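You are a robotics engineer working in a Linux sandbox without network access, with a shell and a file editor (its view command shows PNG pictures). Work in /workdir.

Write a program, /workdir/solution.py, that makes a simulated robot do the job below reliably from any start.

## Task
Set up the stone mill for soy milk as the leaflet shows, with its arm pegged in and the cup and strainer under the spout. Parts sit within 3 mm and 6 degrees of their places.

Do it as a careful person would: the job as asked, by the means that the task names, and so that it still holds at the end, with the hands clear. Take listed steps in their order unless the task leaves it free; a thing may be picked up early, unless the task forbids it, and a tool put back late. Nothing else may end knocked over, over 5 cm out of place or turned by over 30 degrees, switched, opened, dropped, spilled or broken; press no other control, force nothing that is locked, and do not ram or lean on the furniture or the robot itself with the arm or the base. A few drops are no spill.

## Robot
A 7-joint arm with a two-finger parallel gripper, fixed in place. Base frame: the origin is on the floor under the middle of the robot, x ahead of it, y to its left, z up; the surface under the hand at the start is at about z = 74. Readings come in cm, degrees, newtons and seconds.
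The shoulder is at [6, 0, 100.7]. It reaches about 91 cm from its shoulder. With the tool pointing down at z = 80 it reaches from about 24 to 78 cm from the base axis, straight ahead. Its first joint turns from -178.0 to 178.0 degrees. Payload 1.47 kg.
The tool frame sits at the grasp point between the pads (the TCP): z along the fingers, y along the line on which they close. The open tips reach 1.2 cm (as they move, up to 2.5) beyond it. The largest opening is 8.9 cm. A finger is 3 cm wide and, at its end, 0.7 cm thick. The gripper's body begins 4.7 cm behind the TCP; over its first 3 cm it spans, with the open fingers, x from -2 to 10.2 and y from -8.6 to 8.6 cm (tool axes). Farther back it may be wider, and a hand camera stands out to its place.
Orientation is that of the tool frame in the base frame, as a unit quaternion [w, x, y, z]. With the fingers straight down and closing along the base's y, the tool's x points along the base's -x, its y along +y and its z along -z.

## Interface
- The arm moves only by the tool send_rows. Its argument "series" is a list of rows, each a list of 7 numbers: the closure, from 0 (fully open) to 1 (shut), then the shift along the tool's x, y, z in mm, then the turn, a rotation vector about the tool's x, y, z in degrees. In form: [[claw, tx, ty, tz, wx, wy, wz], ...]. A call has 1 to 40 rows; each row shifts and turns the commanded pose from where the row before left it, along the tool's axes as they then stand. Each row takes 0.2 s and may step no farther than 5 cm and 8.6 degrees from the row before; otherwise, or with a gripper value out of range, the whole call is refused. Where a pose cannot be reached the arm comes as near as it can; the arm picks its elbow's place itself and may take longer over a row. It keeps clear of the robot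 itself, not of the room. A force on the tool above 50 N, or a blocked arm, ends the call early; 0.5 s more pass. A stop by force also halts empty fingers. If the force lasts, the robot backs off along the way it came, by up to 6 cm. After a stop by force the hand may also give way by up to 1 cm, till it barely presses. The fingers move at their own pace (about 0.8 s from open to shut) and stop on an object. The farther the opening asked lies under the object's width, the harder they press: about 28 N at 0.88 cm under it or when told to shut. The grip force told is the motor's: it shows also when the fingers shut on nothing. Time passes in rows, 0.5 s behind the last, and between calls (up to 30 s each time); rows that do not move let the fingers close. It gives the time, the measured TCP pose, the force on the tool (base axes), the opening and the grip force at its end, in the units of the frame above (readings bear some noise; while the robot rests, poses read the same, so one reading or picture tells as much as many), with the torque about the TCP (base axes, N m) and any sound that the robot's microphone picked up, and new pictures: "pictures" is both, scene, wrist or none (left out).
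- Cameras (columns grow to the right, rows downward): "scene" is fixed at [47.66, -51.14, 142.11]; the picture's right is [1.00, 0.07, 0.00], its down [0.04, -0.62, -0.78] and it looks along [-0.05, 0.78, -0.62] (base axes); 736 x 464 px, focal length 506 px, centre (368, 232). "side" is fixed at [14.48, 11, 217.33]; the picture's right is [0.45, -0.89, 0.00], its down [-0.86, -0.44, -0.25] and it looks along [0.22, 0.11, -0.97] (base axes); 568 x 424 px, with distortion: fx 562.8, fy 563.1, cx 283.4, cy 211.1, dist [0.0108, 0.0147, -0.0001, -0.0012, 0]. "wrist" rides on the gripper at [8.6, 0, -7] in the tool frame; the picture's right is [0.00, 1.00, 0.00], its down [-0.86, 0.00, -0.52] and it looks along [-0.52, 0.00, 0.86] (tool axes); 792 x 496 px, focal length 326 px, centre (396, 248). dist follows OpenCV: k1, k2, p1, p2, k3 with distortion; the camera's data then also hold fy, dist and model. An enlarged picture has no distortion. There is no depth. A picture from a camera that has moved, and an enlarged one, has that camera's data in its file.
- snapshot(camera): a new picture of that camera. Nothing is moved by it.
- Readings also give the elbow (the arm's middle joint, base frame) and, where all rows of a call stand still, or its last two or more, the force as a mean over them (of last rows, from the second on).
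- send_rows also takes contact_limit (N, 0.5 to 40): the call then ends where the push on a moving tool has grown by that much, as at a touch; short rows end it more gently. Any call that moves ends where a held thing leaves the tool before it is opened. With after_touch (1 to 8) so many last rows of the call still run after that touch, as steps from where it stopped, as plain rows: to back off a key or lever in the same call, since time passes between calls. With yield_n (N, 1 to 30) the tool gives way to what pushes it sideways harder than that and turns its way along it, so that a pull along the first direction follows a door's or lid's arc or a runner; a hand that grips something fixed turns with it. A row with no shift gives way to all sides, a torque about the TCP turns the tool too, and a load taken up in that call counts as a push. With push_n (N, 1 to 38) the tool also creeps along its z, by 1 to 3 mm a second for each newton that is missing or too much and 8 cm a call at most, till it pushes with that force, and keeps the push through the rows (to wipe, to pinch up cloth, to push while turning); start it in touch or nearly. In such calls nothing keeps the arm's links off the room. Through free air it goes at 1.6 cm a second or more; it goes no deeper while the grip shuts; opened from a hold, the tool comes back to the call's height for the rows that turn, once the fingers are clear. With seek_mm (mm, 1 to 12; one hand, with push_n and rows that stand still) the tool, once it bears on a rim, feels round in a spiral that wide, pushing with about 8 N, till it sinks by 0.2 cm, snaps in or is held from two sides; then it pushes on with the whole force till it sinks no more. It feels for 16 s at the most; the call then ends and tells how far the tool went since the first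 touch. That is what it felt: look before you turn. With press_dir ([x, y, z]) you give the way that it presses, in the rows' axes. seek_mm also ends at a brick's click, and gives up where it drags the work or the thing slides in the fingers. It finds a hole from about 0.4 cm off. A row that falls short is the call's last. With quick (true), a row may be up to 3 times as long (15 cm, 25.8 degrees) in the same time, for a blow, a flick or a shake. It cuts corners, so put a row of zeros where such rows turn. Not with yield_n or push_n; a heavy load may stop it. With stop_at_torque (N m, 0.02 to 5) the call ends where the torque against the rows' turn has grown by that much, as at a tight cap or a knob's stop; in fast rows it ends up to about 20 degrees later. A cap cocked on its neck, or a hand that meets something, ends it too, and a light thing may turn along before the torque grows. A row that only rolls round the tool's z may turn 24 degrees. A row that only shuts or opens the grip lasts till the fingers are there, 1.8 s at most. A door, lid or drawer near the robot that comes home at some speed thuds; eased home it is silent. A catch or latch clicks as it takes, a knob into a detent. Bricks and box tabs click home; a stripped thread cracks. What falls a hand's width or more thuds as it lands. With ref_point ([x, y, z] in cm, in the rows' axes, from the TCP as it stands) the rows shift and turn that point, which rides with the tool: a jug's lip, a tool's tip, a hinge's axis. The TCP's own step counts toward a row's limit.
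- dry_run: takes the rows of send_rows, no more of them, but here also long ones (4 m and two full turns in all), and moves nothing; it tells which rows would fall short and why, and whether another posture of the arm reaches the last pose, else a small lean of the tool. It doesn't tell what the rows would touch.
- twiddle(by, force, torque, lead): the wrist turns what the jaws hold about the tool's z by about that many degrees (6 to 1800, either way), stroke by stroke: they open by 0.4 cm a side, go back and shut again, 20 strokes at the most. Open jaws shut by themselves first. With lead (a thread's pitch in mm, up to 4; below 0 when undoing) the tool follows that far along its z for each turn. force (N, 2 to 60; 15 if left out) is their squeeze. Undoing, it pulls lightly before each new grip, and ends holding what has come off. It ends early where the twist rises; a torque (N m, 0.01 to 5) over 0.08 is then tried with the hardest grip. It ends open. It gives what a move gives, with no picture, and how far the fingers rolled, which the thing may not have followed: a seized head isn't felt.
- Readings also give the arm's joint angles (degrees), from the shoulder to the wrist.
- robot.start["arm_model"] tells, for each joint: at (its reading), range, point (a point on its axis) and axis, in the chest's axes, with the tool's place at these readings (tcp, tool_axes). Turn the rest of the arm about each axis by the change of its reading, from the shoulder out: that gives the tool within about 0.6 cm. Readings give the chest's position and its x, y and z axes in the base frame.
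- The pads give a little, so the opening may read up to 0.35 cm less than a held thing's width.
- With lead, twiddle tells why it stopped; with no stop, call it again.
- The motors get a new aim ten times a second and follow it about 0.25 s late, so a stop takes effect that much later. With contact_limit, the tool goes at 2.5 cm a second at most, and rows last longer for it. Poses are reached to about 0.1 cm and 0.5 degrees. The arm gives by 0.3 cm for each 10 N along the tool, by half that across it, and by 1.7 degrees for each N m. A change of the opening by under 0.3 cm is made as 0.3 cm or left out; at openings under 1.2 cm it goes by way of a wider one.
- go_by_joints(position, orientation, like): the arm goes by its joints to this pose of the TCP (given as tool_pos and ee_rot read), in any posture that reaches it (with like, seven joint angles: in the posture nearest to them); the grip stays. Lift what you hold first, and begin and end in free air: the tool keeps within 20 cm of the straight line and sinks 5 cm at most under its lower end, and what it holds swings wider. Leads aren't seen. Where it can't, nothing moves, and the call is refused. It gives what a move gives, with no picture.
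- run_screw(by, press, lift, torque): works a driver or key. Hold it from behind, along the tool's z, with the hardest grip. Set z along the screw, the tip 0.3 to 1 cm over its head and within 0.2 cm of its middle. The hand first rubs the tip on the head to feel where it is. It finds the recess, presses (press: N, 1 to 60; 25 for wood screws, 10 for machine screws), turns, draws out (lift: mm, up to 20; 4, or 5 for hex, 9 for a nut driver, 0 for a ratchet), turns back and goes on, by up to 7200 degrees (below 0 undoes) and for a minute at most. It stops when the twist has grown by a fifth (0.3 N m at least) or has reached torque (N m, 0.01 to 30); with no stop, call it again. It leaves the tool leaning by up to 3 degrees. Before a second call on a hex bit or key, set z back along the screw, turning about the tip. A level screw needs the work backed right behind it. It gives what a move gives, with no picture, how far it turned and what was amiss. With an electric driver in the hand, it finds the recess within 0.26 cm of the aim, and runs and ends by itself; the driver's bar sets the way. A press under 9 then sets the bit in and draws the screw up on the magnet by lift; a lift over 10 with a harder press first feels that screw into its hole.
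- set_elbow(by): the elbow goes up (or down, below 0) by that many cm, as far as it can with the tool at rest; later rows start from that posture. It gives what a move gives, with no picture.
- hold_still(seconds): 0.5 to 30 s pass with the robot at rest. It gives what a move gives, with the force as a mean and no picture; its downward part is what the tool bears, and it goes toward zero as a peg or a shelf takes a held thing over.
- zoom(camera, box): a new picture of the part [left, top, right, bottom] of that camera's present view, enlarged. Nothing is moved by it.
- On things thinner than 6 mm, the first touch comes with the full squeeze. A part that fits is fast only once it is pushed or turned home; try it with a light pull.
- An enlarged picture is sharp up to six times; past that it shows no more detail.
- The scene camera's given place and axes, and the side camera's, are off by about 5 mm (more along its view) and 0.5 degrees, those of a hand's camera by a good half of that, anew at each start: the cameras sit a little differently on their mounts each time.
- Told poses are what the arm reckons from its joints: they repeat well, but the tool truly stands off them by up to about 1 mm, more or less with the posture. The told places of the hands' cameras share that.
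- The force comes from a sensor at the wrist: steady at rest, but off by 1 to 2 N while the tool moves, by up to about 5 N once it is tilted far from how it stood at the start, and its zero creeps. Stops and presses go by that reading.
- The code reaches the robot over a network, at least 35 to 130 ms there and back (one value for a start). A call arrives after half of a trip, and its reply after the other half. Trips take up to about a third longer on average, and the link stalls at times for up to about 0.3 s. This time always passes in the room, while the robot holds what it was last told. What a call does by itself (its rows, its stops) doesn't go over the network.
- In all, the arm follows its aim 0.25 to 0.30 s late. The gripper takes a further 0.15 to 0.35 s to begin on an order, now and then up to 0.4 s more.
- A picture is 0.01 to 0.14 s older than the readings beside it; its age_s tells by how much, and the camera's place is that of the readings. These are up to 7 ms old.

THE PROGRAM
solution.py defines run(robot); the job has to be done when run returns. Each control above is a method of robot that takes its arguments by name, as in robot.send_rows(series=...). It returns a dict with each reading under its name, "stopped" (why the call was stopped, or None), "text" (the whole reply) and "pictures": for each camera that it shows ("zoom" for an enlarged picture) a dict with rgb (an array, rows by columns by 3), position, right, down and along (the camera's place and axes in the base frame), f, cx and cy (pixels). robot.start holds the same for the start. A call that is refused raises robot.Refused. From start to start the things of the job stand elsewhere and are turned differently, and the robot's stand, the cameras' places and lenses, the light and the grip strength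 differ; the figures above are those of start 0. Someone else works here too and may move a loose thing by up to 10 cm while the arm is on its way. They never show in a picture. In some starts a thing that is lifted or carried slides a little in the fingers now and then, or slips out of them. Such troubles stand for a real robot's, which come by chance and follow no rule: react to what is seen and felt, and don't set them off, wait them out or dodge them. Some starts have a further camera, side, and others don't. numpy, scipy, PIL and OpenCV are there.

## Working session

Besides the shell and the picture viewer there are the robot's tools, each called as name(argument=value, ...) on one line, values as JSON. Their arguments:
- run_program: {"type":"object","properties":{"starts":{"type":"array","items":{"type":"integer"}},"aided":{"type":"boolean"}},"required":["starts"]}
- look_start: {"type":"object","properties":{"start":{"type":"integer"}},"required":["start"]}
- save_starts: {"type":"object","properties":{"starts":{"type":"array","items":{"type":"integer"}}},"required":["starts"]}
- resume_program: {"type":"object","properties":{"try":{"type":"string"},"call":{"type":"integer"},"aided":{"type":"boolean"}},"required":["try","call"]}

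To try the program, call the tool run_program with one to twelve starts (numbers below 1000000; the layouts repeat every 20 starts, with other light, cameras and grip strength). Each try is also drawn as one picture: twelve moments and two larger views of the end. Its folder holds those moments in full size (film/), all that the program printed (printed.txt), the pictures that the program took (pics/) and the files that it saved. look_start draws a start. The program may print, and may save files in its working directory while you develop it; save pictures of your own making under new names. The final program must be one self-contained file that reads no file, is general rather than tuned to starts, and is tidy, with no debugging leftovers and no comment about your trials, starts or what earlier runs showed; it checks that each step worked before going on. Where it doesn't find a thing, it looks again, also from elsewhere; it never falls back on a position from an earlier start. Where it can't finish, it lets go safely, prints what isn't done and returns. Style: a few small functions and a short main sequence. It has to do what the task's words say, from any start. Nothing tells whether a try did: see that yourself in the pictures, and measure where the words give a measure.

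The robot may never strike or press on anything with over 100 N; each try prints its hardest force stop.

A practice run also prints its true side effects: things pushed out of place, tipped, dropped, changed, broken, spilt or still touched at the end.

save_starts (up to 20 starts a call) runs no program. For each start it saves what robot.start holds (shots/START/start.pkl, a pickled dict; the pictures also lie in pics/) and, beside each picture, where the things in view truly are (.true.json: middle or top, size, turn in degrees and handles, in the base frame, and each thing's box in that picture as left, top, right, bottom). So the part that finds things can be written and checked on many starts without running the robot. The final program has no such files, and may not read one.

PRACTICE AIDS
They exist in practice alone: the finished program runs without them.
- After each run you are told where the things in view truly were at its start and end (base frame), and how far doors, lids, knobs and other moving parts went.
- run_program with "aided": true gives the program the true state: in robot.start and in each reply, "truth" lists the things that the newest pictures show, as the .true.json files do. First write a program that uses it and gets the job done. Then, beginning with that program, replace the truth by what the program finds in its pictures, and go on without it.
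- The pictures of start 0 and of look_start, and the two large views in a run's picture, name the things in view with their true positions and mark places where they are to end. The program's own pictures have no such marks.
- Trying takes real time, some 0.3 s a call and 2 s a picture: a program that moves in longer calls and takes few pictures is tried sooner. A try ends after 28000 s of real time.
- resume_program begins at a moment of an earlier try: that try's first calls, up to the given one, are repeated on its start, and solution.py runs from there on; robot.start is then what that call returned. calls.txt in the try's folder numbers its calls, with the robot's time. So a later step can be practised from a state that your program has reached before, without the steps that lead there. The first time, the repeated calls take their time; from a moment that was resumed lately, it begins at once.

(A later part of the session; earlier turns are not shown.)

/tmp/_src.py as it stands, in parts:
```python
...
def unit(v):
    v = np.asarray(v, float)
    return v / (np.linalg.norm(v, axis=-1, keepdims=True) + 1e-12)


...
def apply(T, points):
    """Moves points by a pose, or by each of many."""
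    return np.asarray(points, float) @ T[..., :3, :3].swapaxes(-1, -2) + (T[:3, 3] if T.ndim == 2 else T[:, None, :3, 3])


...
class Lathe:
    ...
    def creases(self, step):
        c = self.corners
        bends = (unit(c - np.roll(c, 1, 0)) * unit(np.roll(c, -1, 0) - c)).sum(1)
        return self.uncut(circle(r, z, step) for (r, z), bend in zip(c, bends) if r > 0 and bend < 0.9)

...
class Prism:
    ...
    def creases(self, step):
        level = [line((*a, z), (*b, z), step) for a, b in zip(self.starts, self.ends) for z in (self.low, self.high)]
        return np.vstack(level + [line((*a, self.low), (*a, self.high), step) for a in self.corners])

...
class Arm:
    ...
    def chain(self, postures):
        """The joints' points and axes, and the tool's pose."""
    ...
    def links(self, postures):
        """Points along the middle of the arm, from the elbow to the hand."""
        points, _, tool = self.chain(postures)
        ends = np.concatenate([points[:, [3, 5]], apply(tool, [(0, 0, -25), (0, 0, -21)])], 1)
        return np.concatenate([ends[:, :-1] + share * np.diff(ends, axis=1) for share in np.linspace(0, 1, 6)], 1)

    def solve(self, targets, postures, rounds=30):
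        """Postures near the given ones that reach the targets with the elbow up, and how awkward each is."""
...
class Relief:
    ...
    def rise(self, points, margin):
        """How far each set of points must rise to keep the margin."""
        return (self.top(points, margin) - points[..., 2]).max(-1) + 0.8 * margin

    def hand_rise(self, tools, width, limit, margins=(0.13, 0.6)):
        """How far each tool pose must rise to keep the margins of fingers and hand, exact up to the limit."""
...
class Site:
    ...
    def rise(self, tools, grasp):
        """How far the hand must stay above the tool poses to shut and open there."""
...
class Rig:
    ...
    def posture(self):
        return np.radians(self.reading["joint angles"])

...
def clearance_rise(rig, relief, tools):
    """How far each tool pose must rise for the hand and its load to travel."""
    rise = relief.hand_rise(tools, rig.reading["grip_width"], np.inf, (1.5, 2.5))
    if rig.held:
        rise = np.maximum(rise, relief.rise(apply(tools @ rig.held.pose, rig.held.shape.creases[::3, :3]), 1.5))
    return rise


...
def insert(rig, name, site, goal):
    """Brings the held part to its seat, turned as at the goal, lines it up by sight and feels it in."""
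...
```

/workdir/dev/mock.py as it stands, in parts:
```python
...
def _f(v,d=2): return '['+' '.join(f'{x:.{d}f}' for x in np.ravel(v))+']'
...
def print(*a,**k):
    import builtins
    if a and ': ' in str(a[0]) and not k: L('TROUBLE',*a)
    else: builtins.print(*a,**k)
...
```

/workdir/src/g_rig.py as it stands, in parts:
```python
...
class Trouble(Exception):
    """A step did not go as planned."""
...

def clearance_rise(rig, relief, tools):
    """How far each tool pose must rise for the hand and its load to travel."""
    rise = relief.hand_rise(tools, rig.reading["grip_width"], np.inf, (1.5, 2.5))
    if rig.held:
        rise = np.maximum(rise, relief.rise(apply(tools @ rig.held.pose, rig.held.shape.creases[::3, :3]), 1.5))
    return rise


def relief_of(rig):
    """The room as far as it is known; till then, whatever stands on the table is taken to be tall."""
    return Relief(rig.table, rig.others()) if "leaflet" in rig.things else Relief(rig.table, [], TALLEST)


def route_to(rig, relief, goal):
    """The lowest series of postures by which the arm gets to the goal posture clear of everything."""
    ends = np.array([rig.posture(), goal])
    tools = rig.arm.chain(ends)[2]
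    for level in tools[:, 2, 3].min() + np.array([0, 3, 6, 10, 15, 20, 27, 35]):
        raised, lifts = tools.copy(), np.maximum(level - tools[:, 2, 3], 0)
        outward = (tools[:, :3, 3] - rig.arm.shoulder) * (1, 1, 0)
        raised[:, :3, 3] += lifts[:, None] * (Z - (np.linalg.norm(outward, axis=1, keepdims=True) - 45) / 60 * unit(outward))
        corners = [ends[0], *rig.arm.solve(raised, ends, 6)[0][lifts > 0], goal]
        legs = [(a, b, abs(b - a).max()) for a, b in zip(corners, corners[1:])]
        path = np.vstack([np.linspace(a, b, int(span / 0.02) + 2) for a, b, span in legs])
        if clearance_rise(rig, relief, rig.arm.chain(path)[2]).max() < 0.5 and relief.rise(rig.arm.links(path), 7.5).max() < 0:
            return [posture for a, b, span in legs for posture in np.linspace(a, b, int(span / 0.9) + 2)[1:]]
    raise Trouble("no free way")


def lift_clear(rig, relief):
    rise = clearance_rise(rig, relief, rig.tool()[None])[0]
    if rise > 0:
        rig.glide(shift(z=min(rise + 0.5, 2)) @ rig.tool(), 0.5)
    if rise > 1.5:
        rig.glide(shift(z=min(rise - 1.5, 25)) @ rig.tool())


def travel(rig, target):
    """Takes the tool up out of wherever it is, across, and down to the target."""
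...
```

```bash
cd /workdir && cat > dev/t6.py <<'EOF'
import sys; sys.path.insert(0,'/workdir/dev')
src=open('/workdir/dev/mock.py').read().split("if __name__")
exec(src[0])
_r=route_to
def route_to(rig,relief,goal):
    try: return _r(rig,relief,goal)
    except Trouble:
        ends=np.array([rig.posture(),goal]); tools=rig.arm.chain(ends)[2]
        print('route',_f(np.degrees(ends),0),_f(clearance_rise(rig,relief,tools)),_f(relief.rise(rig.arm.links(ends),7.5)),_f(tools[:,:3,3],0),flush=True)
        for level in tools[:, 2, 3].min() + np.array([0, 3, 6, 10, 15, 20, 27, 35]):
            raised, lifts = tools.copy(), np.maximum(level - tools[:, 2, 3], 0)
            outward = (tools[:, :3, 3] - rig.arm.shoulder) * (1, 1, 0)
            raised[:, :3, 3] += lifts[:, None] * (Z - (np.linalg.norm(outward, axis=1, keepdims=True) - 45) / 60 * unit(outward))
            corners = [ends[0], *rig.arm.solve(raised, ends, 6)[0][lifts > 0], goal]
            print('  ',round(level),[(_f(clearance_rise(rig,relief,rig.arm.chain(p)[2]).max()),_f(relief.rise(rig.arm.links(p),7.5).max())) for p in [np.linspace(a,b,50) for a,b in zip(corners,corners[1:])]],flush=True)
        sys.exit()
exec('if __name__'+src[1])
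EOF
(python3 dev/t6.py 7; python3 dev/t6.py 11) > /tmp/l1 & (python3 dev/t6.py 8;python3 dev/t6.py 14) > /tmp/l2; wait; cat /tmp/l1 /tmp/l2 | tr -d "'[]"
```

```text
route 20 19 1 124 -1 37 -133 46 40 2 71 -2 69 13 -0.50 -0.50 -19.28 -14.13 52 17 79 50 48 90
   79 (8.72, -4.13)
   82 (-0.50, -19.28), (6.49, -6.18)
   85 (-0.50, -19.28), (4.79, -8.23)
   89 (-0.50, -19.28), (3.10, -10.88)
   94 (-0.50, -19.28), (-1.09, -15.20), (3.01, -14.13)
   99 (-0.50, -19.28), (-1.21, -19.99), (2.91, -14.13)
   106 (-0.50, -19.28), (-8.21, -26.97), (2.76, -14.13)
   114 (-0.50, -19.28), (-16.21, -34.74), (2.59, -14.13)
route 39 -1 1 139 0 42 141 44 -2 1 128 -3 57 137 -0.50 -3.90 -15.57 -12.12 37 27 85 37 29 91
   85 (1.82, -11.17)
   88 (1.88, -15.57), (-1.01, -11.63)
   91 (1.82, -15.57), (-3.72, -12.08)
   95 (1.75, -15.57), (-6.95, -15.74), (-3.48, -12.12)
   100 (1.66, -14.64), (-11.55, -20.74), (-3.51, -12.12)
   105 (1.57, -13.49), (-16.55, -25.74), (-3.60, -12.12)
   112 (1.46, -12.83), (-23.55, -32.74), (-3.73, -12.12)
   120 (0.88, -10.97), (-31.55, -40.74), (-3.89, -12.12)
route -12 -25 4 160 3 44 150 -3 -26 1 148 -3 61 134 -0.83 -3.80 -16.26 -18.53 35 -4 86 37 -2 93
   86 (1.34, -14.67)
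   89 (1.08, -16.26), (-1.38, -15.90)
   92 (1.02, -16.26), (-3.80, -17.65)
   96 (1.07, -16.26), (-5.15, -16.42), (-3.80, -14.83)
   101 (0.98, -15.27), (-7.52, -21.42), (-3.80, -14.58)
   106 (1.07, -14.20), (-11.21, -26.42), (-3.80, -14.41)
   113 (0.95, -12.62), (-15.42, -33.42), (-3.33, -14.44)
   121 (0.97, -11.86), (-23.42, -41.42), (-2.50, -14.23)
route -28 -10 0 151 -0 39 -55 6 11 1 109 -0 60 -13 -0.50 -0.50 -24.07 -17.88 37 -16 84 57 6 93
   84 (10.59, -5.75)
   87 (2.76, -24.07), (8.49, -8.52)
   90 (3.09, -24.07), (6.33, -11.14)
   94 (3.32, -24.07), (3.69, -14.84), (-0.50, -17.88)
   99 (4.00, -24.07), (-1.17, -19.84), (-0.50, -17.88)
   104 (3.56, -24.07), (-6.09, -24.78), (-0.50, -17.88)
   111 (3.80, -24.07), (-13.00, -31.74), (-0.50, -17.88)
   119 (3.67, -24.07), (-21.00, -39.70), (-0.50, -17.88)
```

```bash
cd /workdir && python3 - <<'EOF'
s=open('src/g_rig.py').read()
a=s.index('def clearance_rise'); b=s.index('def relief_of')
s=s[:a]+'''def clearance_rise(rig, relief, tools, margins=(1.5, 2.5)):
    """How far each tool pose must rise for the hand and its load to travel."""
    rise = relief.hand_rise(tools, rig.reading["grip_width"], np.inf, margins)
    if rig.held:
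        rise = np.maximum(rise, relief.rise(apply(tools @ rig.held.pose, rig.held.shape.creases[::3, :3]), margins[0]))
    return rise


'''+s[b:]
a=s.index('def route_to'); b=s.index('def lift_clear')
s=s[:a]+'''def route_to(rig, relief, goal):
    """The lowest series of postures by which the arm gets to the goal posture clear of everything."""
    ends = np.array([rig.posture(), goal])
    tools = rig.arm.chain(ends)[2]
    outward = (tools[:, :3, 3] - rig.arm.shoulder) * (1, 1, 0)
    for drift, level in product((0, (outward - 45 * unit(outward)) / 60), (0, 3, 6, 10, 15, 20, 27, 35)):
        raised, lifts = tools.copy(), np.maximum(tools[:, 2, 3].min() + level - tools[:, 2, 3], 0)
        raised[:, :3, 3] += lifts[:, None] * (Z - drift)
        corners = [ends[0], *rig.arm.solve(raised, ends, 6)[0][lifts > 0], goal]
        legs = [(a, b, abs(b - a).max()) for a, b in zip(corners, corners[1:])]
        path = np.vstack([np.linspace(a, b, int(span / 0.015) + 2) for a, b, span in legs])
        hand = clearance_rise(rig, relief, rig.arm.chain(path)[2], (1.05, 1.8))
        if max(hand.max(), relief.rise(rig.arm.links(path), 7.5).max()) < 0:
            return [posture for a, b, span in legs for posture in np.linspace(a, b, int(span / 0.9) + 2)[1:]]
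    raise Trouble("no free way")


'''+s[b:]
open('src/g_rig.py','w').write(s)
EOF
(python3 dev/mock.py 3 7 8 > /tmp/l1 2>&1 & python3 dev/mock.py 11 14 > /tmp/l2 2>&1; python3 dev/mock.py -v 5 | tail -22 >> /tmp/l2; wait); cat /tmp/l1 /tmp/l2 | cut -c1-250
```

```text
3 | 47s 274 calls
7 | 46s 260 calls
8 | 56s 289 calls | peg ['6.06', '3.27', '3.41', '3.49', '3.45'] ['PARKED peg']
11 | 43s 252 calls | peg ['4.87'] []
14 | 59s 291 calls | peg ['6.83', '3.20', '3.40', '3.54', '3.71'] ['PARKED peg']
plan peg 2 3.82 g 1.54 w 1.2 gap 0.8 tilt 0 beta 90 at [2.07 -0.00 4.36]
plan peg 2 6.98 g 5.40 w 4.5 gap 0.45 tilt 0 beta 90 at [-1.46 1.91 2.25]
plan peg 2 3.88 g 1.31 w 1.2 gap 0.8 tilt 0 beta 90 at [1.92 -0.00 4.36]
take peg
PARKED peg
plan peg 2 3.48 g 1.54 w 1.2 gap 0.8 tilt 0 beta 90 at [2.07 -0.00 4.36]
take peg
plan handle 2 0.80 g 0.60 w 2.2 gap 0.8 tilt 0 beta 0 at [-0.00 0.00 5.58]
take handle
plan hopper 2 1.99 g 0.85 w 5.8 gap 0.8 tilt 13 beta 60 at [0.84 -0.00 4.46]
take hopper
plan cup 2 1.59 g 1.19 w 5.8 gap 0.8 tilt 0 beta 0 at [0.24 -0.00 5.51]
take cup
plan strainer 2 1.94 g 1.39 w 5.8 gap 0.8 tilt 22 beta 0 at [-0.22 -0.00 4.48]
take strainer
plan spout 2 2.84 g 1.13 w 2.6 gap 0.8 tilt 0 beta 0 at [3.75 0.00 2.80]
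take spout
SHORT [35 -29 79] [-56 8 11 141 -2 32 -169]
SHORT [35 -29 78] [-57 9 12 141 -3 30 -169]
SHORT [35 -29 78] [-58 10 12 141 -4 29 -169]
SHORT [35 -29 80] [-59 7 14 141 -3 32 -169]
5 | 76s 303 calls | peg ['30.00', '5.99', '6.14', '3.61', '6.47'] ['PARKED peg'] | spout ['2.84'] ['SHORT [35 -2', 'SHORT [35 -2', 'SHORT [35 -2', 'SHORT [35 -2']
```

run_program(starts=[0,1,2,10,13,17], aided=true)

```text
start 0: the program ran to its end; ended at 799 s after 522 calls; force stops 0; side effects: none; picture: runs/013_start0/film.png
truly, at the start (base frame, cm): stone mill basin middle [48.8, 34.7, 79.9], turned 77.0 degrees; brass pivot middle [15.5, 47.3, 76.4], turned 47.0 degrees; top millstone middle [23.1, 52.4, 77.5], turned -125.0 degrees; mill arm middle [15.3, 56.1, 76.5], turned -125.0 degrees; locking peg middle [26.6, 45.4, 76.2], turned 72.0 degrees; mill handle middle [19.9, 44.6, 78.6], turned -15.0 degrees; bean hopper middle [63.5, 16.9, 77.4], turned 120.0 degrees; soy milk cup middle [69.0, 3.3, 77.6], turned 62.0 degrees; pulp strainer middle [65.4, -6.7, 76.2], turned -173.0 degrees; bamboo spout middle [55.3, 13.3, 76.2], turned 80.0 degrees
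truly, at the end (base frame, cm): stone mill basin middle [48.8, 34.7, 79.9], turned 77.0 degrees; brass pivot middle [47.8, 30.5, 85.6], turned -26.0 degrees; top millstone middle [47.8, 30.5, 88.3], turned -13.0 degrees; mill arm middle [54.3, 29.1, 87.7], turned -13.0 degrees; locking peg middle [51.5, 29.7, 89.5], turned 91.0 degrees; mill handle middle [57.6, 28.3, 90.6], turned -58.0 degrees; bean hopper middle [47.8, 30.6, 91.7], turned 137.0 degrees; soy milk cup middle [50.9, 43.8, 78.2], turned 124.0 degrees; pulp strainer middle [50.8, 43.8, 80.3], turned -133.0 degrees; bamboo spout middle [49.9, 39.7, 84.3], turned 77.0 degrees; green draining board middle [17.0, 52.4, 75.2], turned -35.0 degrees; stone mill leaflet middle [67.7, 55.9, 87.3], turned -44.0 degrees
solution.py:727: RuntimeWarning: invalid value encountered in divide
  scores = scores / sum(patch.weight for patch in patches) - 0.02 * abs(offsets[:, 2])
The mill is set up.

start 1: the program ran to its end; ended at 1229 s after 723 calls; force stops 0; side effects: none; picture: runs/013_start1/film.png
truly, at the start (base frame, cm): stone mill basin middle [43.9, -13.3, 79.9], turned -153.0 degrees; brass pivot middle [49.4, 28.4, 75.4], turned 37.0 degrees; top millstone middle [47.3, 13.4, 77.3], turned 156.0 degrees; mill arm middle [38.7, 27.5, 75.7], turned 50.0 degrees; locking peg middle [30.8, 8.0, 76.2], turned 31.0 degrees; mill handle middle [29.2, 16.6, 78.6], turned 48.0 degrees; bean hopper middle [52.4, -33.7, 76.3], turned 140.0 degrees; soy milk cup middle [47.1, -48.5, 77.6], turned 7.0 degrees; pulp strainer middle [33.3, -52.0, 76.7], turned 162.0 degrees; bamboo spout middle [34.4, -35.3, 76.2], turned -143.0 degrees; green draining board middle [37.3, 18.7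, 75.2], turned -103.0 degrees
truly, at the end (base frame, cm): stone mill basin middle [44.0, -13.3, 79.9], turned -153.0 degrees; brass pivot middle [47.8, -11.4, 85.6], turned -33.0 degrees; top millstone middle [47.9, -11.5, 88.3], turned 116.0 degrees; mill arm middle [44.9, -5.5, 87.7], turned 118.0 degrees; locking peg middle [46.2, -8.0, 89.5], turned 131.0 degrees; mill handle middle [43.3, -2.5, 90.6], turned 15.0 degrees; bean hopper middle [47.8, -11.5, 91.7], turned -111.0 degrees; soy milk cup middle [35.5, -17.6, 78.2], turned 149.0 degrees; pulp strainer middle [35.6, -17.7, 80.3], turned -171.0 degrees; bamboo spout middle [39.4, -15.6, 84.3], turned -153.0 degrees; green draining board middle [38.3, -42.2, 74.5], turned -90.0 degrees
The mill is set up.

start 2: the program ran to its end; ended at 758 s after 406 calls; force stops 0; side effects: none; picture: runs/013_start2/film.png
truly, at the start (base frame, cm): stone mill basin middle [44.7, 32.1, 79.9], turned 63.0 degrees; brass pivot middle [28.1, 63.5, 74.6], turned 50.0 degrees; top millstone middle [30.3, 49.9, 77.5], turned -141.0 degrees; mill arm middle [17.7, 47.2, 75.7], turned -103.0 degrees; locking peg middle [19.1, 63.0, 76.2], turned -8.0 degrees; mill handle middle [31.8, 61.8, 75.4], turned 130.0 degrees; bean hopper middle [59.2, 18.0, 77.4], turned 84.0 degrees; soy milk cup middle [75.1, 10.4, 77.6], turned -83.0 degrees; pulp strainer middle [61.6, 1.5, 76.7], turned 59.0 degrees; bamboo spout middle [55.7, 9.4, 76.2], turned -6.0 degrees; green draining board middle [24.4, 51.6, 75.2], turned -51.0 degrees
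truly, at the end (base frame, cm): stone mill basin middle [44.7, 32.1, 79.9], turned 63.0 degrees; brass pivot middle [28.1, 63.5, 74.6], turned 50.0 degrees; top millstone middle [42.0, 62.2, 76.5], turned -119.0 degrees; mill arm middle [17.8, 47.2, 75.7], turned -103.0 degrees; locking peg middle [12.3, 70.7, 74.6], turned 176.0 degrees; mill handle middle [1.7, 60.0, 75.1], turned -176.0 degrees; bean hopper middle [59.2, 18.0, 77.4], turned 84.0 degrees; soy milk cup middle [75.1, 10.4, 77.6], turned -83.0 degrees; pulp strainer middle [61.6, 1.5, 76.7], turned 59.0 degrees; bamboo spout middle [55.7, 9.4, 76.2], turned -6.0 degrees; green draining board middle [24.4, 51.6, 75.2], turned -51.0 degrees; stone mill leaflet middle [66.5, 64.3, 87.3], turned -61.0 degrees
Stopped: the pivot could not be put in place.
Not seen in place: pivot, stone, arm, peg, handle, hopper, cup, strainer, spout.

start 10: the program ran to its end; ended at 1221 s after 717 calls; force stops 0; side effects: none; picture: runs/013_start10/film.png
truly, at the start (base frame, cm): stone mill basin middle [49.6, 48.3, 79.9], turned 28.0 degrees; brass pivot middle [13.2, 57.0, 76.4], turned -84.0 degrees; top millstone middle [30.8, 63.9, 77.5], turned -134.0 degrees; mill arm middle [15.7, 60.9, 76.2], turned -31.0 degrees; locking peg middle [20.1, 74.9, 75.6], turned -30.0 degrees; mill handle middle [29.2, 74.1, 75.1], turned -36.0 degrees; bean hopper middle [56.1, 28.6, 76.4], turned -27.0 degrees; soy milk cup middle [68.6, 20.4, 77.6], turned 124.0 degrees; pulp strainer middle [67.5, 10.2, 76.7], turned -37.0 degrees; bamboo spout middle [59.7, 13.1, 76.2], turned 21.0 degrees; green draining board middle [66.0, 17.3, 74.5], turned -37.0 degrees
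truly, at the end (base frame, cm): stone mill basin middle [49.6, 48.3, 79.9], turned 28.0 degrees; brass pivot middle [45.8, 46.3, 85.6], turned -122.0 degrees; top millstone middle [45.8, 46.4, 88.3], turned -62.0 degrees; mill arm middle [48.9, 40.5, 87.7], turned -62.0 degrees; locking peg middle [47.5, 43.2, 89.5], turned -138.0 degrees; mill handle middle [50.5, 37.3, 90.6], turned 74.0 degrees; bean hopper middle [45.9, 46.4, 91.7], turned -156.0 degrees; soy milk cup middle [57.8, 52.7, 78.2], turned 137.0 degrees; pulp strainer middle [57.8, 52.7, 80.3], turned 44.0 degrees; bamboo spout middle [54.0, 50.6, 84.3], turned 28.0 degrees; green draining board middle [20.8, 62.3, 75.2], turned -39.0 degrees; stone mill leaflet middle [68.0, 68.3, 87.3], turned -43.0 degrees
The mill is set up.

start 13: the program ran to its end; ended at 1495 s after 812 calls; force stops 0; side effects: none; picture: runs/013_start13/film.png
truly, at the start (base frame, cm): stone mill basin middle [44.5, 44.5, 79.9], turned 25.0 degrees; brass pivot middle [9.8, 54.6, 76.4], turned 34.0 degrees; top millstone middle [24.9, 56.1, 77.5], turned -142.0 degrees; mill arm middle [12.1, 66.3, 75.7], turned -71.0 degrees; locking peg middle [20.5, 69.9, 75.6], turned 82.0 degrees; mill handle middle [15.8, 58.1, 78.6], turned 41.0 degrees; bean hopper middle [66.3, 23.3, 77.4], turned 180.0 degrees; soy milk cup middle [76.6, 16.4, 77.2], turned -82.0 degrees; pulp strainer middle [58.9, 6.5, 76.7], turned 70.0 degrees; bamboo spout middle [57.3, 26.8, 76.2], turned -139.0 degrees; green draining board middle [62.1, 15.8, 74.5], turned -48.0 degrees
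truly, at the end (base frame, cm): stone mill basin middle [44.5, 44.6, 79.9], turned 25.0 degrees; brass pivot middle [40.5, 42.8, 85.6], turned -4.0 degrees; top millstone middle [40.4, 42.9, 88.3], turned -56.0 degrees; mill arm middle [42.3, 26.1, 75.2], turned 102.0 degrees; locking peg middle [20.6, 69.9, 75.6], turned 82.0 degrees; mill handle middle [15.8, 58.1, 78.6], turned 41.0 degrees; bean hopper middle [66.3, 23.3, 77.4], turned 180.0 degrees; soy milk cup middle [76.6, 16.4, 77.2], turned -82.0 degrees; pulp strainer middle [58.9, 6.5, 76.7], turned 70.0 degrees; bamboo spout middle [-2.3, 63.3, 75.2], turned -82.0 degrees; green draining board middle [19.1, 57.9, 75.2], turned -52.0 degrees
solution.py:727: RuntimeWarning: invalid value encountered in divide
  scores = scores / sum(patch.weight for patch in patches) - 0.02 * abs(offsets[:, 2])
Stopped: the arm could not be put in place.
Not seen in place: arm, peg, handle, hopper, cup, strainer, spout.

start 17: the program ran to its end; ended at 1296 s after 758 calls; force stops 0; side effects: none; picture: runs/013_start17/film.png
truly, at the start (base frame, cm): stone mill basin middle [52.8, 39.6, 79.9], turned -104.0 degrees; brass pivot middle [19.9, 59.5, 76.4], turned -133.0 degrees; top millstone middle [29.6, 60.9, 77.5], turned -135.0 degrees; mill arm middle [21.2, 66.8, 76.2], turned 45.0 degrees; locking peg middle [14.9, 60.7, 75.6], turned 0.0 degrees; mill handle middle [24.5, 49.6, 78.6], turned 125.0 degrees; bean hopper middle [72.1, 19.8, 77.4], turned -16.0 degrees; soy milk cup middle [82.1, 17.5, 77.2], turned -146.0 degrees; pulp strainer middle [65.5, 7.4, 76.7], turned 32.0 degrees; bamboo spout middle [60.6, 17.4, 76.2], turned -47.0 degrees; green draining board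 middle [68.2, 16.3, 74.5], turned -47.0 degrees
truly, at the end (base frame, cm): stone mill basin middle [52.8, 39.6, 79.9], turned -104.0 degrees; brass pivot middle [53.9, 43.9, 85.6], turned -163.0 degrees; top millstone middle [54.0, 43.9, 88.3], turned 167.0 degrees; mill arm middle [47.5, 45.5, 87.7], turned 166.0 degrees; locking peg middle [50.4, 44.7, 89.5], turned 47.0 degrees; mill handle middle [24.5, 49.6, 78.6], turned 125.0 degrees; bean hopper middle [72.1, 19.8, 77.4], turned -16.0 degrees; soy milk cup middle [82.1, 17.5, 77.2], turned -146.0 degrees; pulp strainer middle [65.5, 7.4, 76.7], turned 32.0 degrees; bamboo spout middle [60.6, 17.4, 76.2], turned -47.0 degrees; stone mill leaflet middle [70.1, 65.6, 87.3], turned -44.0 degrees; green draining board middle [23.6, 61.9, 75.2], turned -45.0 degrees; green draining board middle [68.2, 16.3, 74.5], turned -47.0 degrees
Stopped: the peg could not be put in place.
Not seen in place: peg, handle, hopper, cup, strainer, spout.
```

```bash
cd /workdir; sort -k2 -n /tmp/mon.txt | tail -2; for s in 0 1 2 10 13 17; do tail -1 runs/013_start$s/log.txt; done; cat > dev/lg.sh <<'EOF'
#!/bin/bash
grep -v "glide True\|seat moved\|held moved" /workdir/runs/$1/log.txt | sed 's/^ *[0-9]* //; s/the force on the tool changed by as much as was asked; t/LIMIT/; s/send_rows contact_limit | wrist_force//' | cut -c1-${2:-170}
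EOF
chmod +x dev/lg.sh; dev/lg.sh 013_start2 | head -120
```

```text
09:30:29 1360 0.73 25
09:33:59 1375 0.77 25
 1153 c522 end 798.5 cpu 188 MB 237
 1975 c723 end 1229.0 cpu 232 MB 241
 1112 c406 end 757.8 cpu 263 MB 269
 1893 c717 end 1221.2 cpu 248 MB 274
 2285 c812 end 1495.2 cpu 357 MB 259
 1747 c758 end 1295.5 cpu 280 MB 233
c0 survey_room
c0  find basin 1.02 [45.0 32.5 80.3]
c22  find basin 0.93 [45.0 32.2 80.8]
c22 mounting [-2.9 -2.0 -5.2]mm[0.3 -0.2 -0.1] basin [42.73 28.31 74.00]
c22 survey_parts
c30  find cup 1.24 [75.1 10.3 77.8]
c30  find hopper 1.34 [59.3 18.1 77.3]
c30  find strainer 1.36 [61.6 1.6 76.7]
c30  find spout 1.57 [55.8 9.5 76.3]
c30 survey_parts
c39  find stone 1.34 [30.3 50.0 77.4]
c39  find arm 1.49 [17.7 47.3 75.6]
c39  find handle 1.69 [31.9 61.9 75.4]
c39  find peg 1.58 [19.2 63.0 76.2]
c39  find pivot 1.37 [28.2 63.5 74.5]
c39 ===== pivot
c47 seen pivot True col 0.89 edge 0.82 [28.18 63.61 74.63] tilt 89.5 yaw 49.4 | truth[28.1 63.5 74.6] 90 50.0
c47 plan pivot 2 30.00
c47 plan pivot 1 30.00
c47 make_room pivot
c56  seen handle True col 0.86 edge 0.68 [31.86 61.92 75.44] tilt 76.4 yaw -56.5 | truth[31.8 61.8 75.4] 76 130.0
c56  park handle
c56   plan handle 2 2.11 g 1.13 w 2.2 gap 0.8 tilt 1 beta 75 at [2.07 0.00 5.76]
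c56   take_hold handle
c57    grip 3.8 -> 3.81 0.1 F [0.1 0.0 0.0]
c60    seen handle True col 0.85 edge 0.64 [31.86 61.96 75.46] tilt 76.3 yaw 35.4 | truth[31.8 61.8 75.4] 76 130.0
c64    grip 0 -> 2.11 24.8 F [-0.2 0.0 0.0]
c64   set_down
c70    seen handle True col 0.64 edge 0.75 [1.95 60.24 77.05] tilt 90.7 yaw -89.8 | truth[2.0 60.2 77.1] 90 -176.0
c72    ! : [0.2, -0.3, 0.5] | stopped in row 19: LIMIT |
c73    glide False miss [0.6 0.7 3.6] [-0.1 0.2 -0.0] F [0.2 -0.1 0.4]
c74    grip 3.8 -> 3.84 0.0 F [0.4 -0.1 -0.2]
c87 seen pivot True col 0.86 edge 0.78 [28.15 63.59 74.60] tilt 88.7 yaw 48.4 | truth[28.1 63.5 74.6] 90 50.0
c87 plan pivot 2 30.00
c87 plan pivot 1 30.00
c87 make_room pivot
c95  seen stone True col 0.67 edge 0.56 [30.33 49.97 77.48] tilt 0.1 yaw -141.6 | truth[30.3 49.9 77.5] 0 -141.0
c95  park stone
c95   plan stone 2 1.66 g 1.27 w 5.2 gap 0.8 tilt 0 beta 0 at [0.58 0.34 5.94]
c95   take_hold stone
c96    grip 6.8 -> 6.83 0.0 F [0.1 0.0 -0.3]
c99    seen stone True col 0.68 edge 0.64 [30.33 49.97 77.46] tilt 0.1 yaw -141.6 | truth[30.3 49.9 77.5] 0 -141.0
c103    grip 0 -> 5.2 25.0 F [-2.6 0.3 2.1]
c103   set_down
c107    seen stone True col 0.23 edge 0.64 [29.40 49.50 79.65] tilt 0.3 yaw -115.6 | truth[29.3 49.4 79.8] 0 -116.0
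c109    ! : [-0.3, 0.4, -5.4] | stopped in row 21: LIMIT |
c110    glide False miss [-0.2 -0.3 1.9] [0.0 0.2 0.1] F [-0.3 0.3 -5.7]
c111    grip 6.8 -> 6.77 0.1 F [-0.1 0.3 0.1]
c119 seen pivot True col 0.87 edge 0.77 [28.17 63.61 74.59] tilt 89.6 yaw 49.3 | truth[28.1 63.5 74.6] 90 50.0
c119 plan pivot 2 30.00
c119 plan pivot 1 30.00
c119 make_room pivot
c126  seen peg True col 0.93 edge 0.78 [19.12 63.04 76.28] tilt 0.2 yaw 0.0 | truth[19.1 63.0 76.2] 0 -8.0
c126  park peg
c126   plan peg 2 4.96 g 2.01 w 1.2 gap 0.8 tilt 60 beta 60 at [2.44 -0.00 3.74]
c126   take_hold peg
c127    grip 2.8 -> 2.75 0.0 F [-0.3 -0.2 -0.2]
c133    seen peg True col 0.92 edge 0.87 [19.12 63.01 76.28] tilt 0.2 yaw -165.0 | truth[19.1 63.0 76.2] 0 -8.0
c137    grip 0 -> 1.22 25.0 F [0.0 0.0 -0.4]
c137   set_down
c146    seen peg True col 0.81 edge 0.79 [12.44 70.80 76.67] tilt 90.0 yaw 152.7 | truth[12.4 70.7 76.6] 90 176.0
c148    ! : [0.1, 0.0, 0.2] | stopped in row 19: LIMIT |
c149    glide False miss [-0.4 0.5 3.3] [-0.0 -0.0 0.0] F [0.1 -0.1 0.1]
c150    grip 2.8 -> 2.79 0.1 F [0.2 0.0 0.1]
c162 seen pivot True col 0.86 edge 0.73 [28.19 63.60 74.63] tilt 89.1 yaw 48.6 | truth[28.1 63.5 74.6] 90 50.0
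c162 plan pivot 2 30.00
c162 plan pivot 1 30.00
c162 make_room pivot
c169  seen stone True col 0.73 edge 0.60 [29.20 49.47 77.52] tilt 0.2 yaw -115.2 | truth[29.2 49.4 77.5] 0 -115.0
c169  park stone
c169   plan stone 2 2.12 g 1.27 w 5.2 gap 0.8 tilt 0 beta 0 at [-0.58 -0.34 5.94]
c169   take_hold stone
c170    grip 6.8 -> 6.8 0.2 F [-0.1 0.3 -0.4]
c175    seen stone True col 0.92 edge 0.62 [29.17 49.49 77.46] tilt 0.1 yaw -115.2 | truth[29.2 49.4 77.5] 0 -115.0
c179    grip 0 -> 5.2 24.6 F [-0.5 0.0 0.1]
c179   set_down
c183    seen stone True col 0.87 edge 0.66 [29.33 49.53 79.63] tilt 0.0 yaw -115.3 | truth[29.3 49.4 79.7] 0 -115.0
c185    ! : [-0.3, 0.2, -5.3] | stopped in row 20: LIMIT |
c186    glide False miss [0.4 0.3 1.9] [0.0 0.0 -0.0] F [-0.4 0.2 -5.8]
c187    grip 6.8 -> 6.77 0.0 F [-0.1 0.5 0.0]
c197 seen pivot True col 0.82 edge 0.71 [28.15 63.61 74.62] tilt 89.6 yaw 48.6 | truth[28.1 63.5 74.6] 90 50.0
c197 plan pivot 2 30.00
c197 plan pivot 1 30.00
c197 make_room pivot
c205  seen stone True col 0.53 edge 0.57 [29.35 49.44 77.37] tilt 0.3 yaw -115.1 | truth[29.3 49.3 77.5] 0 -115.0
c205  park stone
c205   plan stone 2 1.57 g 1.27 w 5.2 gap 0.8 tilt 0 beta 0 at [0.65 0.17 5.94]
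c205   take_hold stone
c206    grip 6.8 -> 6.77 0.2 F [0.0 0.4 0.2]
c209    seen stone True col 0.63 edge 0.62 [29.37 49.40 77.42] tilt 0.2 yaw -115.1 | truth[29.3 49.3 77.5] 0 -115.0
c213    grip 0 -> 5.03 25.0 F [-1.0 -1.7 0.6]
c213   set_down
c217    seen stone True col 0.27 edge 0.65 [29.40 49.54 79.63] tilt 0.3 yaw -115.3 | truth[29.3 49.4 79.7] 0 -115.0
c219    ! : [-0.1, 0.8, -5.1] | stopped in row 21: LIMIT |
c220    glide False miss [-0.1 -0.3 2.2] [0.2 -0.1 0.1] F [-0.4 0.5 -5.4]
c221    grip 6.8 -> 6.8 0.1 F [-0.1 0.3 -0.2]
c230 seen pivot True col 0.89 edge 0.87 [28.18 63.63 74.58] tilt 89.6 yaw 49.5 | truth[28.1 63.5 74.6] 90 50.0
c230 plan pivot 2 30.00
c230 plan pivot 1 30.00
c230 make_room pivot
c243  seen stone True col 0.74 edge 0.60 [29.26 49.40 77.41] tilt 0.1 yaw -115.2 | truth[29.2 49.3 77.5] 0 -115.0
c243  park stone
c243   plan stone 2 1.88 g 1.27 w 5.2 gap 0.8 tilt 0 beta 0 at [-0.34 0.58 5.94]
c243   take_hold stone
c244    grip 6.8 -> 6.8 0.1 F [-0.2 0.3 -0.2]
c247    seen stone True col 0.67 edge 0.64 [29.28 49.44 77.43] tilt 0.1 yaw -115.2 | truth[29.2 49.3 77.5] 0 -115.0
c251    grip 0 -> 5.2 24.3 F [0.0 0.0 0.0]
c251   set_down
c255    seen stone True col 0.38 edge 0.64 [29.27 49.54 79.57] tilt 0.1 yaw -115.1 | truth[29.2 49.4 79.7] 0 -115.0
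c257    ! : [-0.3, 0.7, -5.6] | stopped in row 22: LIMIT |
c258    glide False miss [-0.0 0.2 2.2] [-0.2 -0.1 0.2] F [-0.3 0.4 -5.9]
c259    grip 6.8 -> 6.77 0.2 F [-0.4 0.0 -0.2]
c270 seen pivot True col 0.93 edge 0.84 [28.19 63.66 74.50] tilt 89.7 yaw 49.9 | truth[28.1 63.5 74.6] 90 50.0
c270 plan pivot 2 30.00
c270 plan pivot 1 30.00
c270 make_room pivot
c279  seen stone True col 0.76 edge 0.61 [29.31 49.47 77.42] tilt 0.1 yaw -115.8 | truth[29.3 49.3 77.5] 0 -115.0
c279  park stone
c279   plan stone 2 1.81 g 1.27 w 5.2 gap 0.8 tilt 0 beta 0 at [-0.47 0.47 5.94]
c279   take_hold stone
```

```bash
cd /workdir && dev/lg.sh 013_start13 | grep -v "grip \|glide False" | sed -n '1,135p'
```

```text
c0 survey_room
c0  find basin 1.21 [44.6 44.3 79.9]
c22  find basin 0.86 [45.2 44.5 80.4]
c22  TROUBLE the basin is not found
c22 survey_room
c22  find basin 1.21 [44.6 44.3 79.9]
c45  find basin 1.05 [44.4 45.0 79.8]
c45 mounting [3.8 0.1 -0.6]mm[-0.2 -0.0 -0.0] basin [40.73 42.61 74.01]
c45 survey_parts
c53  find cup 1.26 [79.2 15.5 74.8]
c53  find hopper 1.50 [66.5 23.1 77.4]
c53  find strainer 1.40 [59.0 6.4 76.7]
c53  find spout 1.51 [57.6 26.8 76.3]
c53 survey_parts
c62  find stone 1.41 [25.1 55.9 77.5]
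c62  find arm 1.56 [12.3 66.3 75.8]
c62  find handle 1.52 [16.0 58.1 78.7]
c62  find peg 1.71 [20.9 69.8 75.7]
c62  find pivot 1.52 [9.9 54.6 76.3]
c62 ===== pivot
c71 seen pivot True col 0.91 edge 0.65 [9.94 54.55 76.32] tilt 178.1 yaw -0.3 | truth[9.8 54.6 76.4] 0 34.0
c71 plan pivot 2 2.10 g 1.45 w 1.2 gap 0.8 tilt 2 beta 180 at [-0.80 0.00 -1.15]
c71 take_hold pivot
c75  seen pivot True col 0.93 edge 0.78 [9.92 54.61 76.33] tilt 178.1 yaw 29.7 | truth[9.8 54.6 76.4] 0 34.0
c79 insert pivot
c85  seen pivot True col 0.56 edge 0.84 [40.72 42.66 88.61] tilt 179.6 yaw -3.5 | truth[40.6 42.7 88.7] 1 2.0
c87  seen basin True col 0.53 edge 0.68 [44.59 44.55 79.92] tilt 0.1 yaw 26.3 | truth[44.5 44.5 79.9] 0 25.0
c90  seen pivot True col 0.55 edge 0.89 [40.68 42.66 88.03] tilt 179.6 yaw -3.5 | truth[40.5 42.7 88.1] 0 2.0
c105 seen pivot True col 0.87 edge 0.77 [40.59 42.62 85.53] tilt 177.5 yaw -3.5 | truth[40.5 42.6 85.6] 0 3.0
c105 seen basin True col 0.65 edge 0.52 [44.59 44.58 79.90] tilt 0.1 yaw 26.8 | truth[44.5 44.5 79.9] 0 25.0
c105 seated pivot True [0.16 2.67]  [-0.10 0.04 -0.11]
c105 ===== stone
c114 seen stone True col 0.69 edge 0.56 [25.13 56.04 77.43] tilt 0.4 yaw -143.0 | truth[24.9 56.1 77.5] 0 -142.0
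c114 plan stone 2 1.57 g 1.27 w 5.2 gap 0.8 tilt 0 beta 0 at [0.17 0.65 5.94]
c114 take_hold stone
c118  seen stone True col 0.70 edge 0.64 [25.11 56.07 77.45] tilt 0.4 yaw -143.0 | truth[24.9 56.1 77.5] 0 -142.0
c122 insert stone
c128  seen stone True col 0.67 edge 0.65 [40.80 42.67 91.03] tilt 0.2 yaw -63.4 | truth[40.7 42.7 91.1] 0 -63.0
c130  seen basin True col 0.43 edge 0.73 [44.57 44.60 79.90] tilt 0.1 yaw 26.8 | truth[44.5 44.5 79.9] 0 25.0
c133  seen stone True col 0.70 edge 0.66 [40.69 42.60 90.52] tilt 0.3 yaw -62.9 | truth[40.6 42.6 90.6] 0 -63.0
c136  ! : [-0.6, -0.1, -5.5] | stopped in row 18: LIMIT |
c148 seen stone True col 0.91 edge 0.59 [40.74 42.67 88.21] tilt 0.3 yaw -63.6 | truth[40.6 42.7 88.3] 0 -63.0
c148 seen basin True col 0.74 edge 0.52 [44.63 44.53 79.90] tilt 0.1 yaw 26.7 | truth[44.5 44.5 79.9] 0 25.0
c148 seated stone True [0.16 0.43]  [-0.07 0.05 -0.13]
c148 ===== arm
c157 seen arm True col 0.81 edge 0.77 [12.25 66.27 75.61] tilt 0.2 yaw -71.8 | truth[12.1 66.3 75.7] 0 -71.0
c157 plan arm 2 3.36 g 2.46 w 2.6 gap 0.8 tilt 0 beta 180 at [5.77 0.00 -2.11]
c157 take_hold arm
c162  seen arm True col 0.88 edge 0.78 [12.23 66.28 75.64] tilt 179.7 yaw -71.8 | truth[12.1 66.3 75.7] 0 -71.0
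c166 insert arm
c175  seen arm True col 0.82 edge 0.89 [45.62 32.87 89.23] tilt 179.7 yaw -63.8 | truth[45.5 32.9 89.2] 1 -63.0
c177  seen stone True col 0.71 edge 0.75 [40.80 42.76 88.21] tilt 0.3 yaw -63.2 | truth[40.6 42.7 88.3] 0 -63.0
c180  seen arm True col 0.84 edge 0.90 [45.51 33.52 87.70] tilt 179.6 yaw -63.3 | truth[45.4 33.5 87.7] 1 -63.0
c183  ! : [0.1, -0.8, -0.2] | stopped in row 6: LIMITh |
c185  ! send_rows push_n seek_mm | wrist_force: [-0.4, -0.7, 0.3] | mean force: [2.29, -6.02, 0.58] | the tool went since the first touch: [-1.12, 1.41, 0.06] | stopped i
c189  seen arm True col 0.55 edge 0.57 [46.46 31.67 88.02] tilt 163.2 yaw -61.8 | truth[46.3 31.5 87.2] 1 -63.0
c191  seen stone True col 0.76 edge 0.78 [40.71 42.89 88.21] tilt 0.3 yaw -62.9 | truth[40.5 42.8 88.3] 0 -62.0
c194  seen arm True col 0.85 edge 0.87 [45.24 33.68 87.05] tilt 163.2 yaw -64.2 | truth[45.1 33.7 87.0] 17 -64.0
c197  ! : [-0.5, -0.2, -0.1] | stopped in row 7: LIMITh |
c199  ! send_rows push_n seek_mm | wrist_force: [4.6, -6.4, 0.4] | mean force: [3.19, -6.77, -0.44] | the tool went since the first touch: [-0.11, 0.06, -0.06] |
c202  seen arm True col 0.83 edge 0.86 [45.28 33.51 87.62] tilt 179.3 yaw -62.3 | truth[45.2 33.5 87.5] 1 -62.0
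c204  seen stone True col 0.35 edge 0.54 [40.68 42.71 88.24] tilt 0.3 yaw -63.2 | truth[40.5 42.8 88.3] 0 -53.0
c207  seen arm True col 0.85 edge 0.87 [45.27 33.49 87.82] tilt 179.7 yaw -63.1 | truth[45.1 33.5 87.7] 0 -63.0
c210  ! : [0.0, -1.1, 0.3] | stopped in row 8: LIMITh |
c212  ! send_rows push_n seek_mm | wrist_force: [3.4, -5.7, -2.2] | mean force: [2.52, -7.08, -0.1] | the tool went since the first touch: [-0.22, 0.02, 0.1] |
c213  TRUTH MOVED pivot [40.5, 42.7, 85.7] 7 -> [40.6, 42.7, 85.6] 1
c213  TROUBLE it does not go in
c213 recover arm
c213  set_down
c222   seen arm True col 0.85 edge 0.84 [12.29 66.18 77.68] tilt 179.5 yaw -71.9 | truth[12.1 66.1 77.6] 1 -72.0
c224   ! : [-0.6, 0.3, 0.9] | stopped in row 18: LIMIT |
c227  survey_mill
c241   seen basin True col 0.72 edge 0.51 [44.67 44.54 79.90] tilt 0.1 yaw 26.0 | truth[44.5 44.5 79.9] 0 25.0
c241   seen stone True col 0.86 edge 0.57 [40.69 42.65 88.26] tilt 0.2 yaw -64.2 | truth[40.5 42.7 88.3] 0 -54.0
c241   seated stone True [0.11 0.32]  [-0.05 -0.05 -0.09]
c251 seen arm True col 0.80 edge 0.70 [12.21 66.16 75.71] tilt 179.9 yaw -72.1 | truth[12.0 66.3 75.7] 0 -72.0
c251 plan arm 2 4.03 g 2.96 w 2.6 gap 0.45 tilt 0 beta 0 at [5.77 0.00 2.11]
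c251 take_hold arm
c256  seen arm True col 0.87 edge 0.78 [12.21 66.21 75.69] tilt 0.2 yaw -72.1 | truth[12.0 66.3 75.7] 0 -72.0
c260 insert arm
c269  seen arm True col 0.84 edge 0.90 [45.42 32.85 89.30] tilt 0.8 yaw -63.9 | truth[45.3 32.9 89.3] 0 -63.0
c271  seen stone True col 0.72 edge 0.58 [40.71 42.72 88.26] tilt 0.2 yaw -64.4 | truth[40.5 42.7 88.3] 0 -54.0
c274  seen arm True col 0.82 edge 0.90 [45.11 33.42 87.79] tilt 0.2 yaw -64.3 | truth[45.0 33.4 87.8] 1 -64.0
c277  ! : [-0.1, -1.4, -0.3] | stopped in row 9: LIMITh |
c279  ! send_rows push_n seek_mm | wrist_force: [-0.6, -0.2, 0.1] | mean force: [2.59, -6.7, -0.07] | the tool went since the first touch: [-0.1, 0.67, 0.4] | stopped in 
c283  seen arm True col 0.81 edge 0.68 [46.07 31.62 87.67] tilt 3.1 yaw -65.4 | truth[46.0 31.5 87.5] 4 -65.0
c285  seen stone True col 0.76 edge 0.57 [40.66 42.84 88.25] tilt 0.2 yaw -64.3 | truth[40.5 42.8 88.3] 0 -57.0
c288  seen arm True col 0.83 edge 0.79 [45.14 33.54 87.70] tilt 0.2 yaw -64.0 | truth[45.1 33.4 87.5] 1 -64.0
c291  ! : [-0.3, -0.6, 0.0] | stopped in row 9: LIMITh |
c293  ! send_rows push_n seek_mm | wrist_force: [2.9, -7.7, -0.2] | mean force: [2.6, -7.21, -0.43] | the tool went since the first touch: [0.0, 0.07, -0.16] |
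c296  seen arm True col 0.85 edge 0.81 [45.16 33.40 87.72] tilt 0.5 yaw -63.9 | truth[45.0 33.3 87.6] 1 -64.0
c298  seen stone True col 0.45 edge 0.55 [40.68 42.87 88.27] tilt 0.2 yaw -64.1 | truth[40.5 42.8 88.3] 0 -52.0
c301  seen arm True col 0.72 edge 0.85 [45.17 33.57 87.65] tilt 0.2 yaw -63.9 | truth[45.0 33.5 87.6] 0 -64.0
c304  ! : [-0.1, -0.5, 0.0] | stopped in row 8: LIMITh |
c306  ! send_rows push_n seek_mm | wrist_force: [2.9, -7.3, -0.8] | mean force: [2.38, -7.32, -0.36] | the tool went since the first touch: [-0.04, 0.03, -0.16] |
c307  TROUBLE it does not go in
c307 recover arm
c307  set_down
c316   seen arm True col 0.85 edge 0.83 [12.22 66.21 77.69] tilt 0.4 yaw -71.8 | truth[12.1 66.2 77.6] 0 -71.0
c318   ! : [-0.5, 0.0, 0.5] | stopped in row 18: LIMIT |
c321  survey_mill
c336   seen basin True col 0.65 edge 0.58 [44.69 44.45 79.90] tilt 0.1 yaw 24.6 | truth[44.5 44.5 79.9] 0 25.0
c336   seen stone True col 0.74 edge 0.56 [40.64 42.77 88.24] tilt 0.5 yaw -65.6 | truth[40.5 42.8 88.3] 0 -52.0
c336   seated stone True [0.18 0.45]  [-0.15 -0.02 -0.10]
c336  survey_parts
c344   find arm 1.55 [12.3 66.2 75.7]
c344   find handle 1.52 [15.9 58.1 78.6]
c344   find peg 1.68 [20.9 69.9 75.6]
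c353 seen arm True col 0.88 edge 0.62 [12.25 66.07 75.82] tilt 1.7 yaw -72.8 | truth[12.1 66.1 75.7] 0 -72.0
c353 plan arm 2 3.83 g 2.96 w 2.6 gap 0.45 tilt 2 beta 0 at [5.77 0.00 2.11]
c353 take_hold arm
c357  seen arm True col 0.86 edge 0.76 [12.25 66.11 75.80] tilt 1.8 yaw -72.7 | truth[12.1 66.1 75.7] 0 -72.0
c361 insert arm
c370  seen arm True col 0.85 edge 0.57 [45.15 32.77 89.20] tilt 0.9 yaw -65.1 | truth[45.0 32.8 89.1] 2 -64.0
c372  seen stone True col 0.74 edge 0.55 [40.68 42.85 88.24] tilt 0.5 yaw -65.6 | truth[40.5 42.8 88.3] 0 -52.0
c375  seen arm True col 0.84 edge 0.67 [44.91 33.55 87.75] tilt 0.9 yaw -65.2 | truth[44.8 33.5 87.6] 2 -65.0
c378  ! : [0.0, -0.8, -0.4] | stopped in row 7: LIMITh |
c380  ! send_rows push_n seek_mm | wrist_force: [0.0, -1.8, -0.3] | mean force: [2.32, -6.37, -0.19] | the tool went since the first touch: [-1.04, 1.35, 0.24] | stopped 
c384  seen arm True col 0.65 edge 0.54 [45.35 32.37 88.15] tilt 3.7 yaw -66.7 | truth[45.7 31.4 87.2] 3 -66.0
c386  seen stone True col 0.69 edge 0.61 [40.69 42.89 88.24] tilt 0.5 yaw -65.4 | truth[40.5 42.9 88.3] 0 -54.0
c389  seen arm True col 0.62 edge 0.55 [44.95 33.59 87.79] tilt 0.8 yaw -65.4 | truth[45.3 32.6 86.8] 3 -65.0
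c392  ! : [-0.1, -1.2, -0.2] | stopped in row 18: LIMIT |
c394  ! send_rows push_n seek_mm | wrist_force: [0.9, -8.3, -2.3] | mean force: [2.59, -7.23, -0.03] | the tool went since the first touch: [-0.11, 0.03, 0.06] |
c397  seen arm True col 0.72 edge 0.56 [45.28 33.07 87.55] tilt 0.8 yaw -65.6 | truth[45.4 32.5 87.0] 3 -65.0
c399  seen stone True col 0.48 edge 0.59 [40.72 42.89 88.25] tilt 0.5 yaw -65.5 | truth[40.5 42.9 88.3] 0 -55.0
c402  seen arm True col 0.85 edge 0.85 [45.23 32.91 87.23] tilt 2.1 yaw -64.8 | truth[45.1 32.9 87.2] 2 -65.0
c405  ! : [-0.4, -0.4, -0.2] | stopped in row 8: LIMITh |
c407  ! send_rows push_n seek_mm | wrist_force: [2.8, -7.2, 0.0] | mean force: [2.35, -7.31, -0.39] | the tool went since the first touch: [-0.02, 0.04, -0.13] |
c408  TROUBLE it does not go in
c408 recover arm
c408  set_down
c416   seen arm True col 0.87 edge 0.82 [12.05 66.05 77.75] tilt 1.3 yaw -72.6 | truth[11.9 66.0 77.7] 2 -72.0
c418   ! : [-0.4, -0.1, 0.3] | stopped in row 18: LIMIT |
c421  survey_mill
c434   seen basin True col 0.78 edge 0.56 [44.68 44.48 79.91] tilt 0.1 yaw 24.5 | truth[44.5 44.5 79.9] 0 25.0
```

```bash
cd /workdir && cat dev/mont.py; cd runs/013_start13; ls | grep basin | head -20; python3 ../../dev/mont.py /tmp/m.png 2 1 o087_basin.jpg o105_basin.jpg o241_basin.jpg o177_stone.jpg
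```

```text
import sys
from PIL import Image
out,cols,scale=sys.argv[1],int(sys.argv[2]),float(sys.argv[3])
ims=[Image.open(f).convert('RGB') for f in sys.argv[4:]]
w,h=int(ims[0].width*scale),int(ims[0].height*scale)
M=Image.new('RGB',(w*cols,h*((len(ims)+cols-1)//cols)))
for i,im in enumerate(ims): M.paste(im.resize((w,h),Image.LANCZOS),((i%cols)*w,(i//cols)*h))
M.save(out)
o087_basin.jpg
o098_basin.jpg
o105_basin.jpg
o130_basin.jpg
o142_basin.jpg
o148_basin.jpg
o231_basin.jpg
o235_basin.jpg
o241_basin.jpg
o326_basin.jpg
o332_basin.jpg
o336_basin.jpg
o425_basin.jpg
o430_basin.jpg
o434_basin.jpg
o524_basin.jpg
o527_basin.jpg
o533_basin.jpg
o593_basin.jpg
o599_basin.jpg
```

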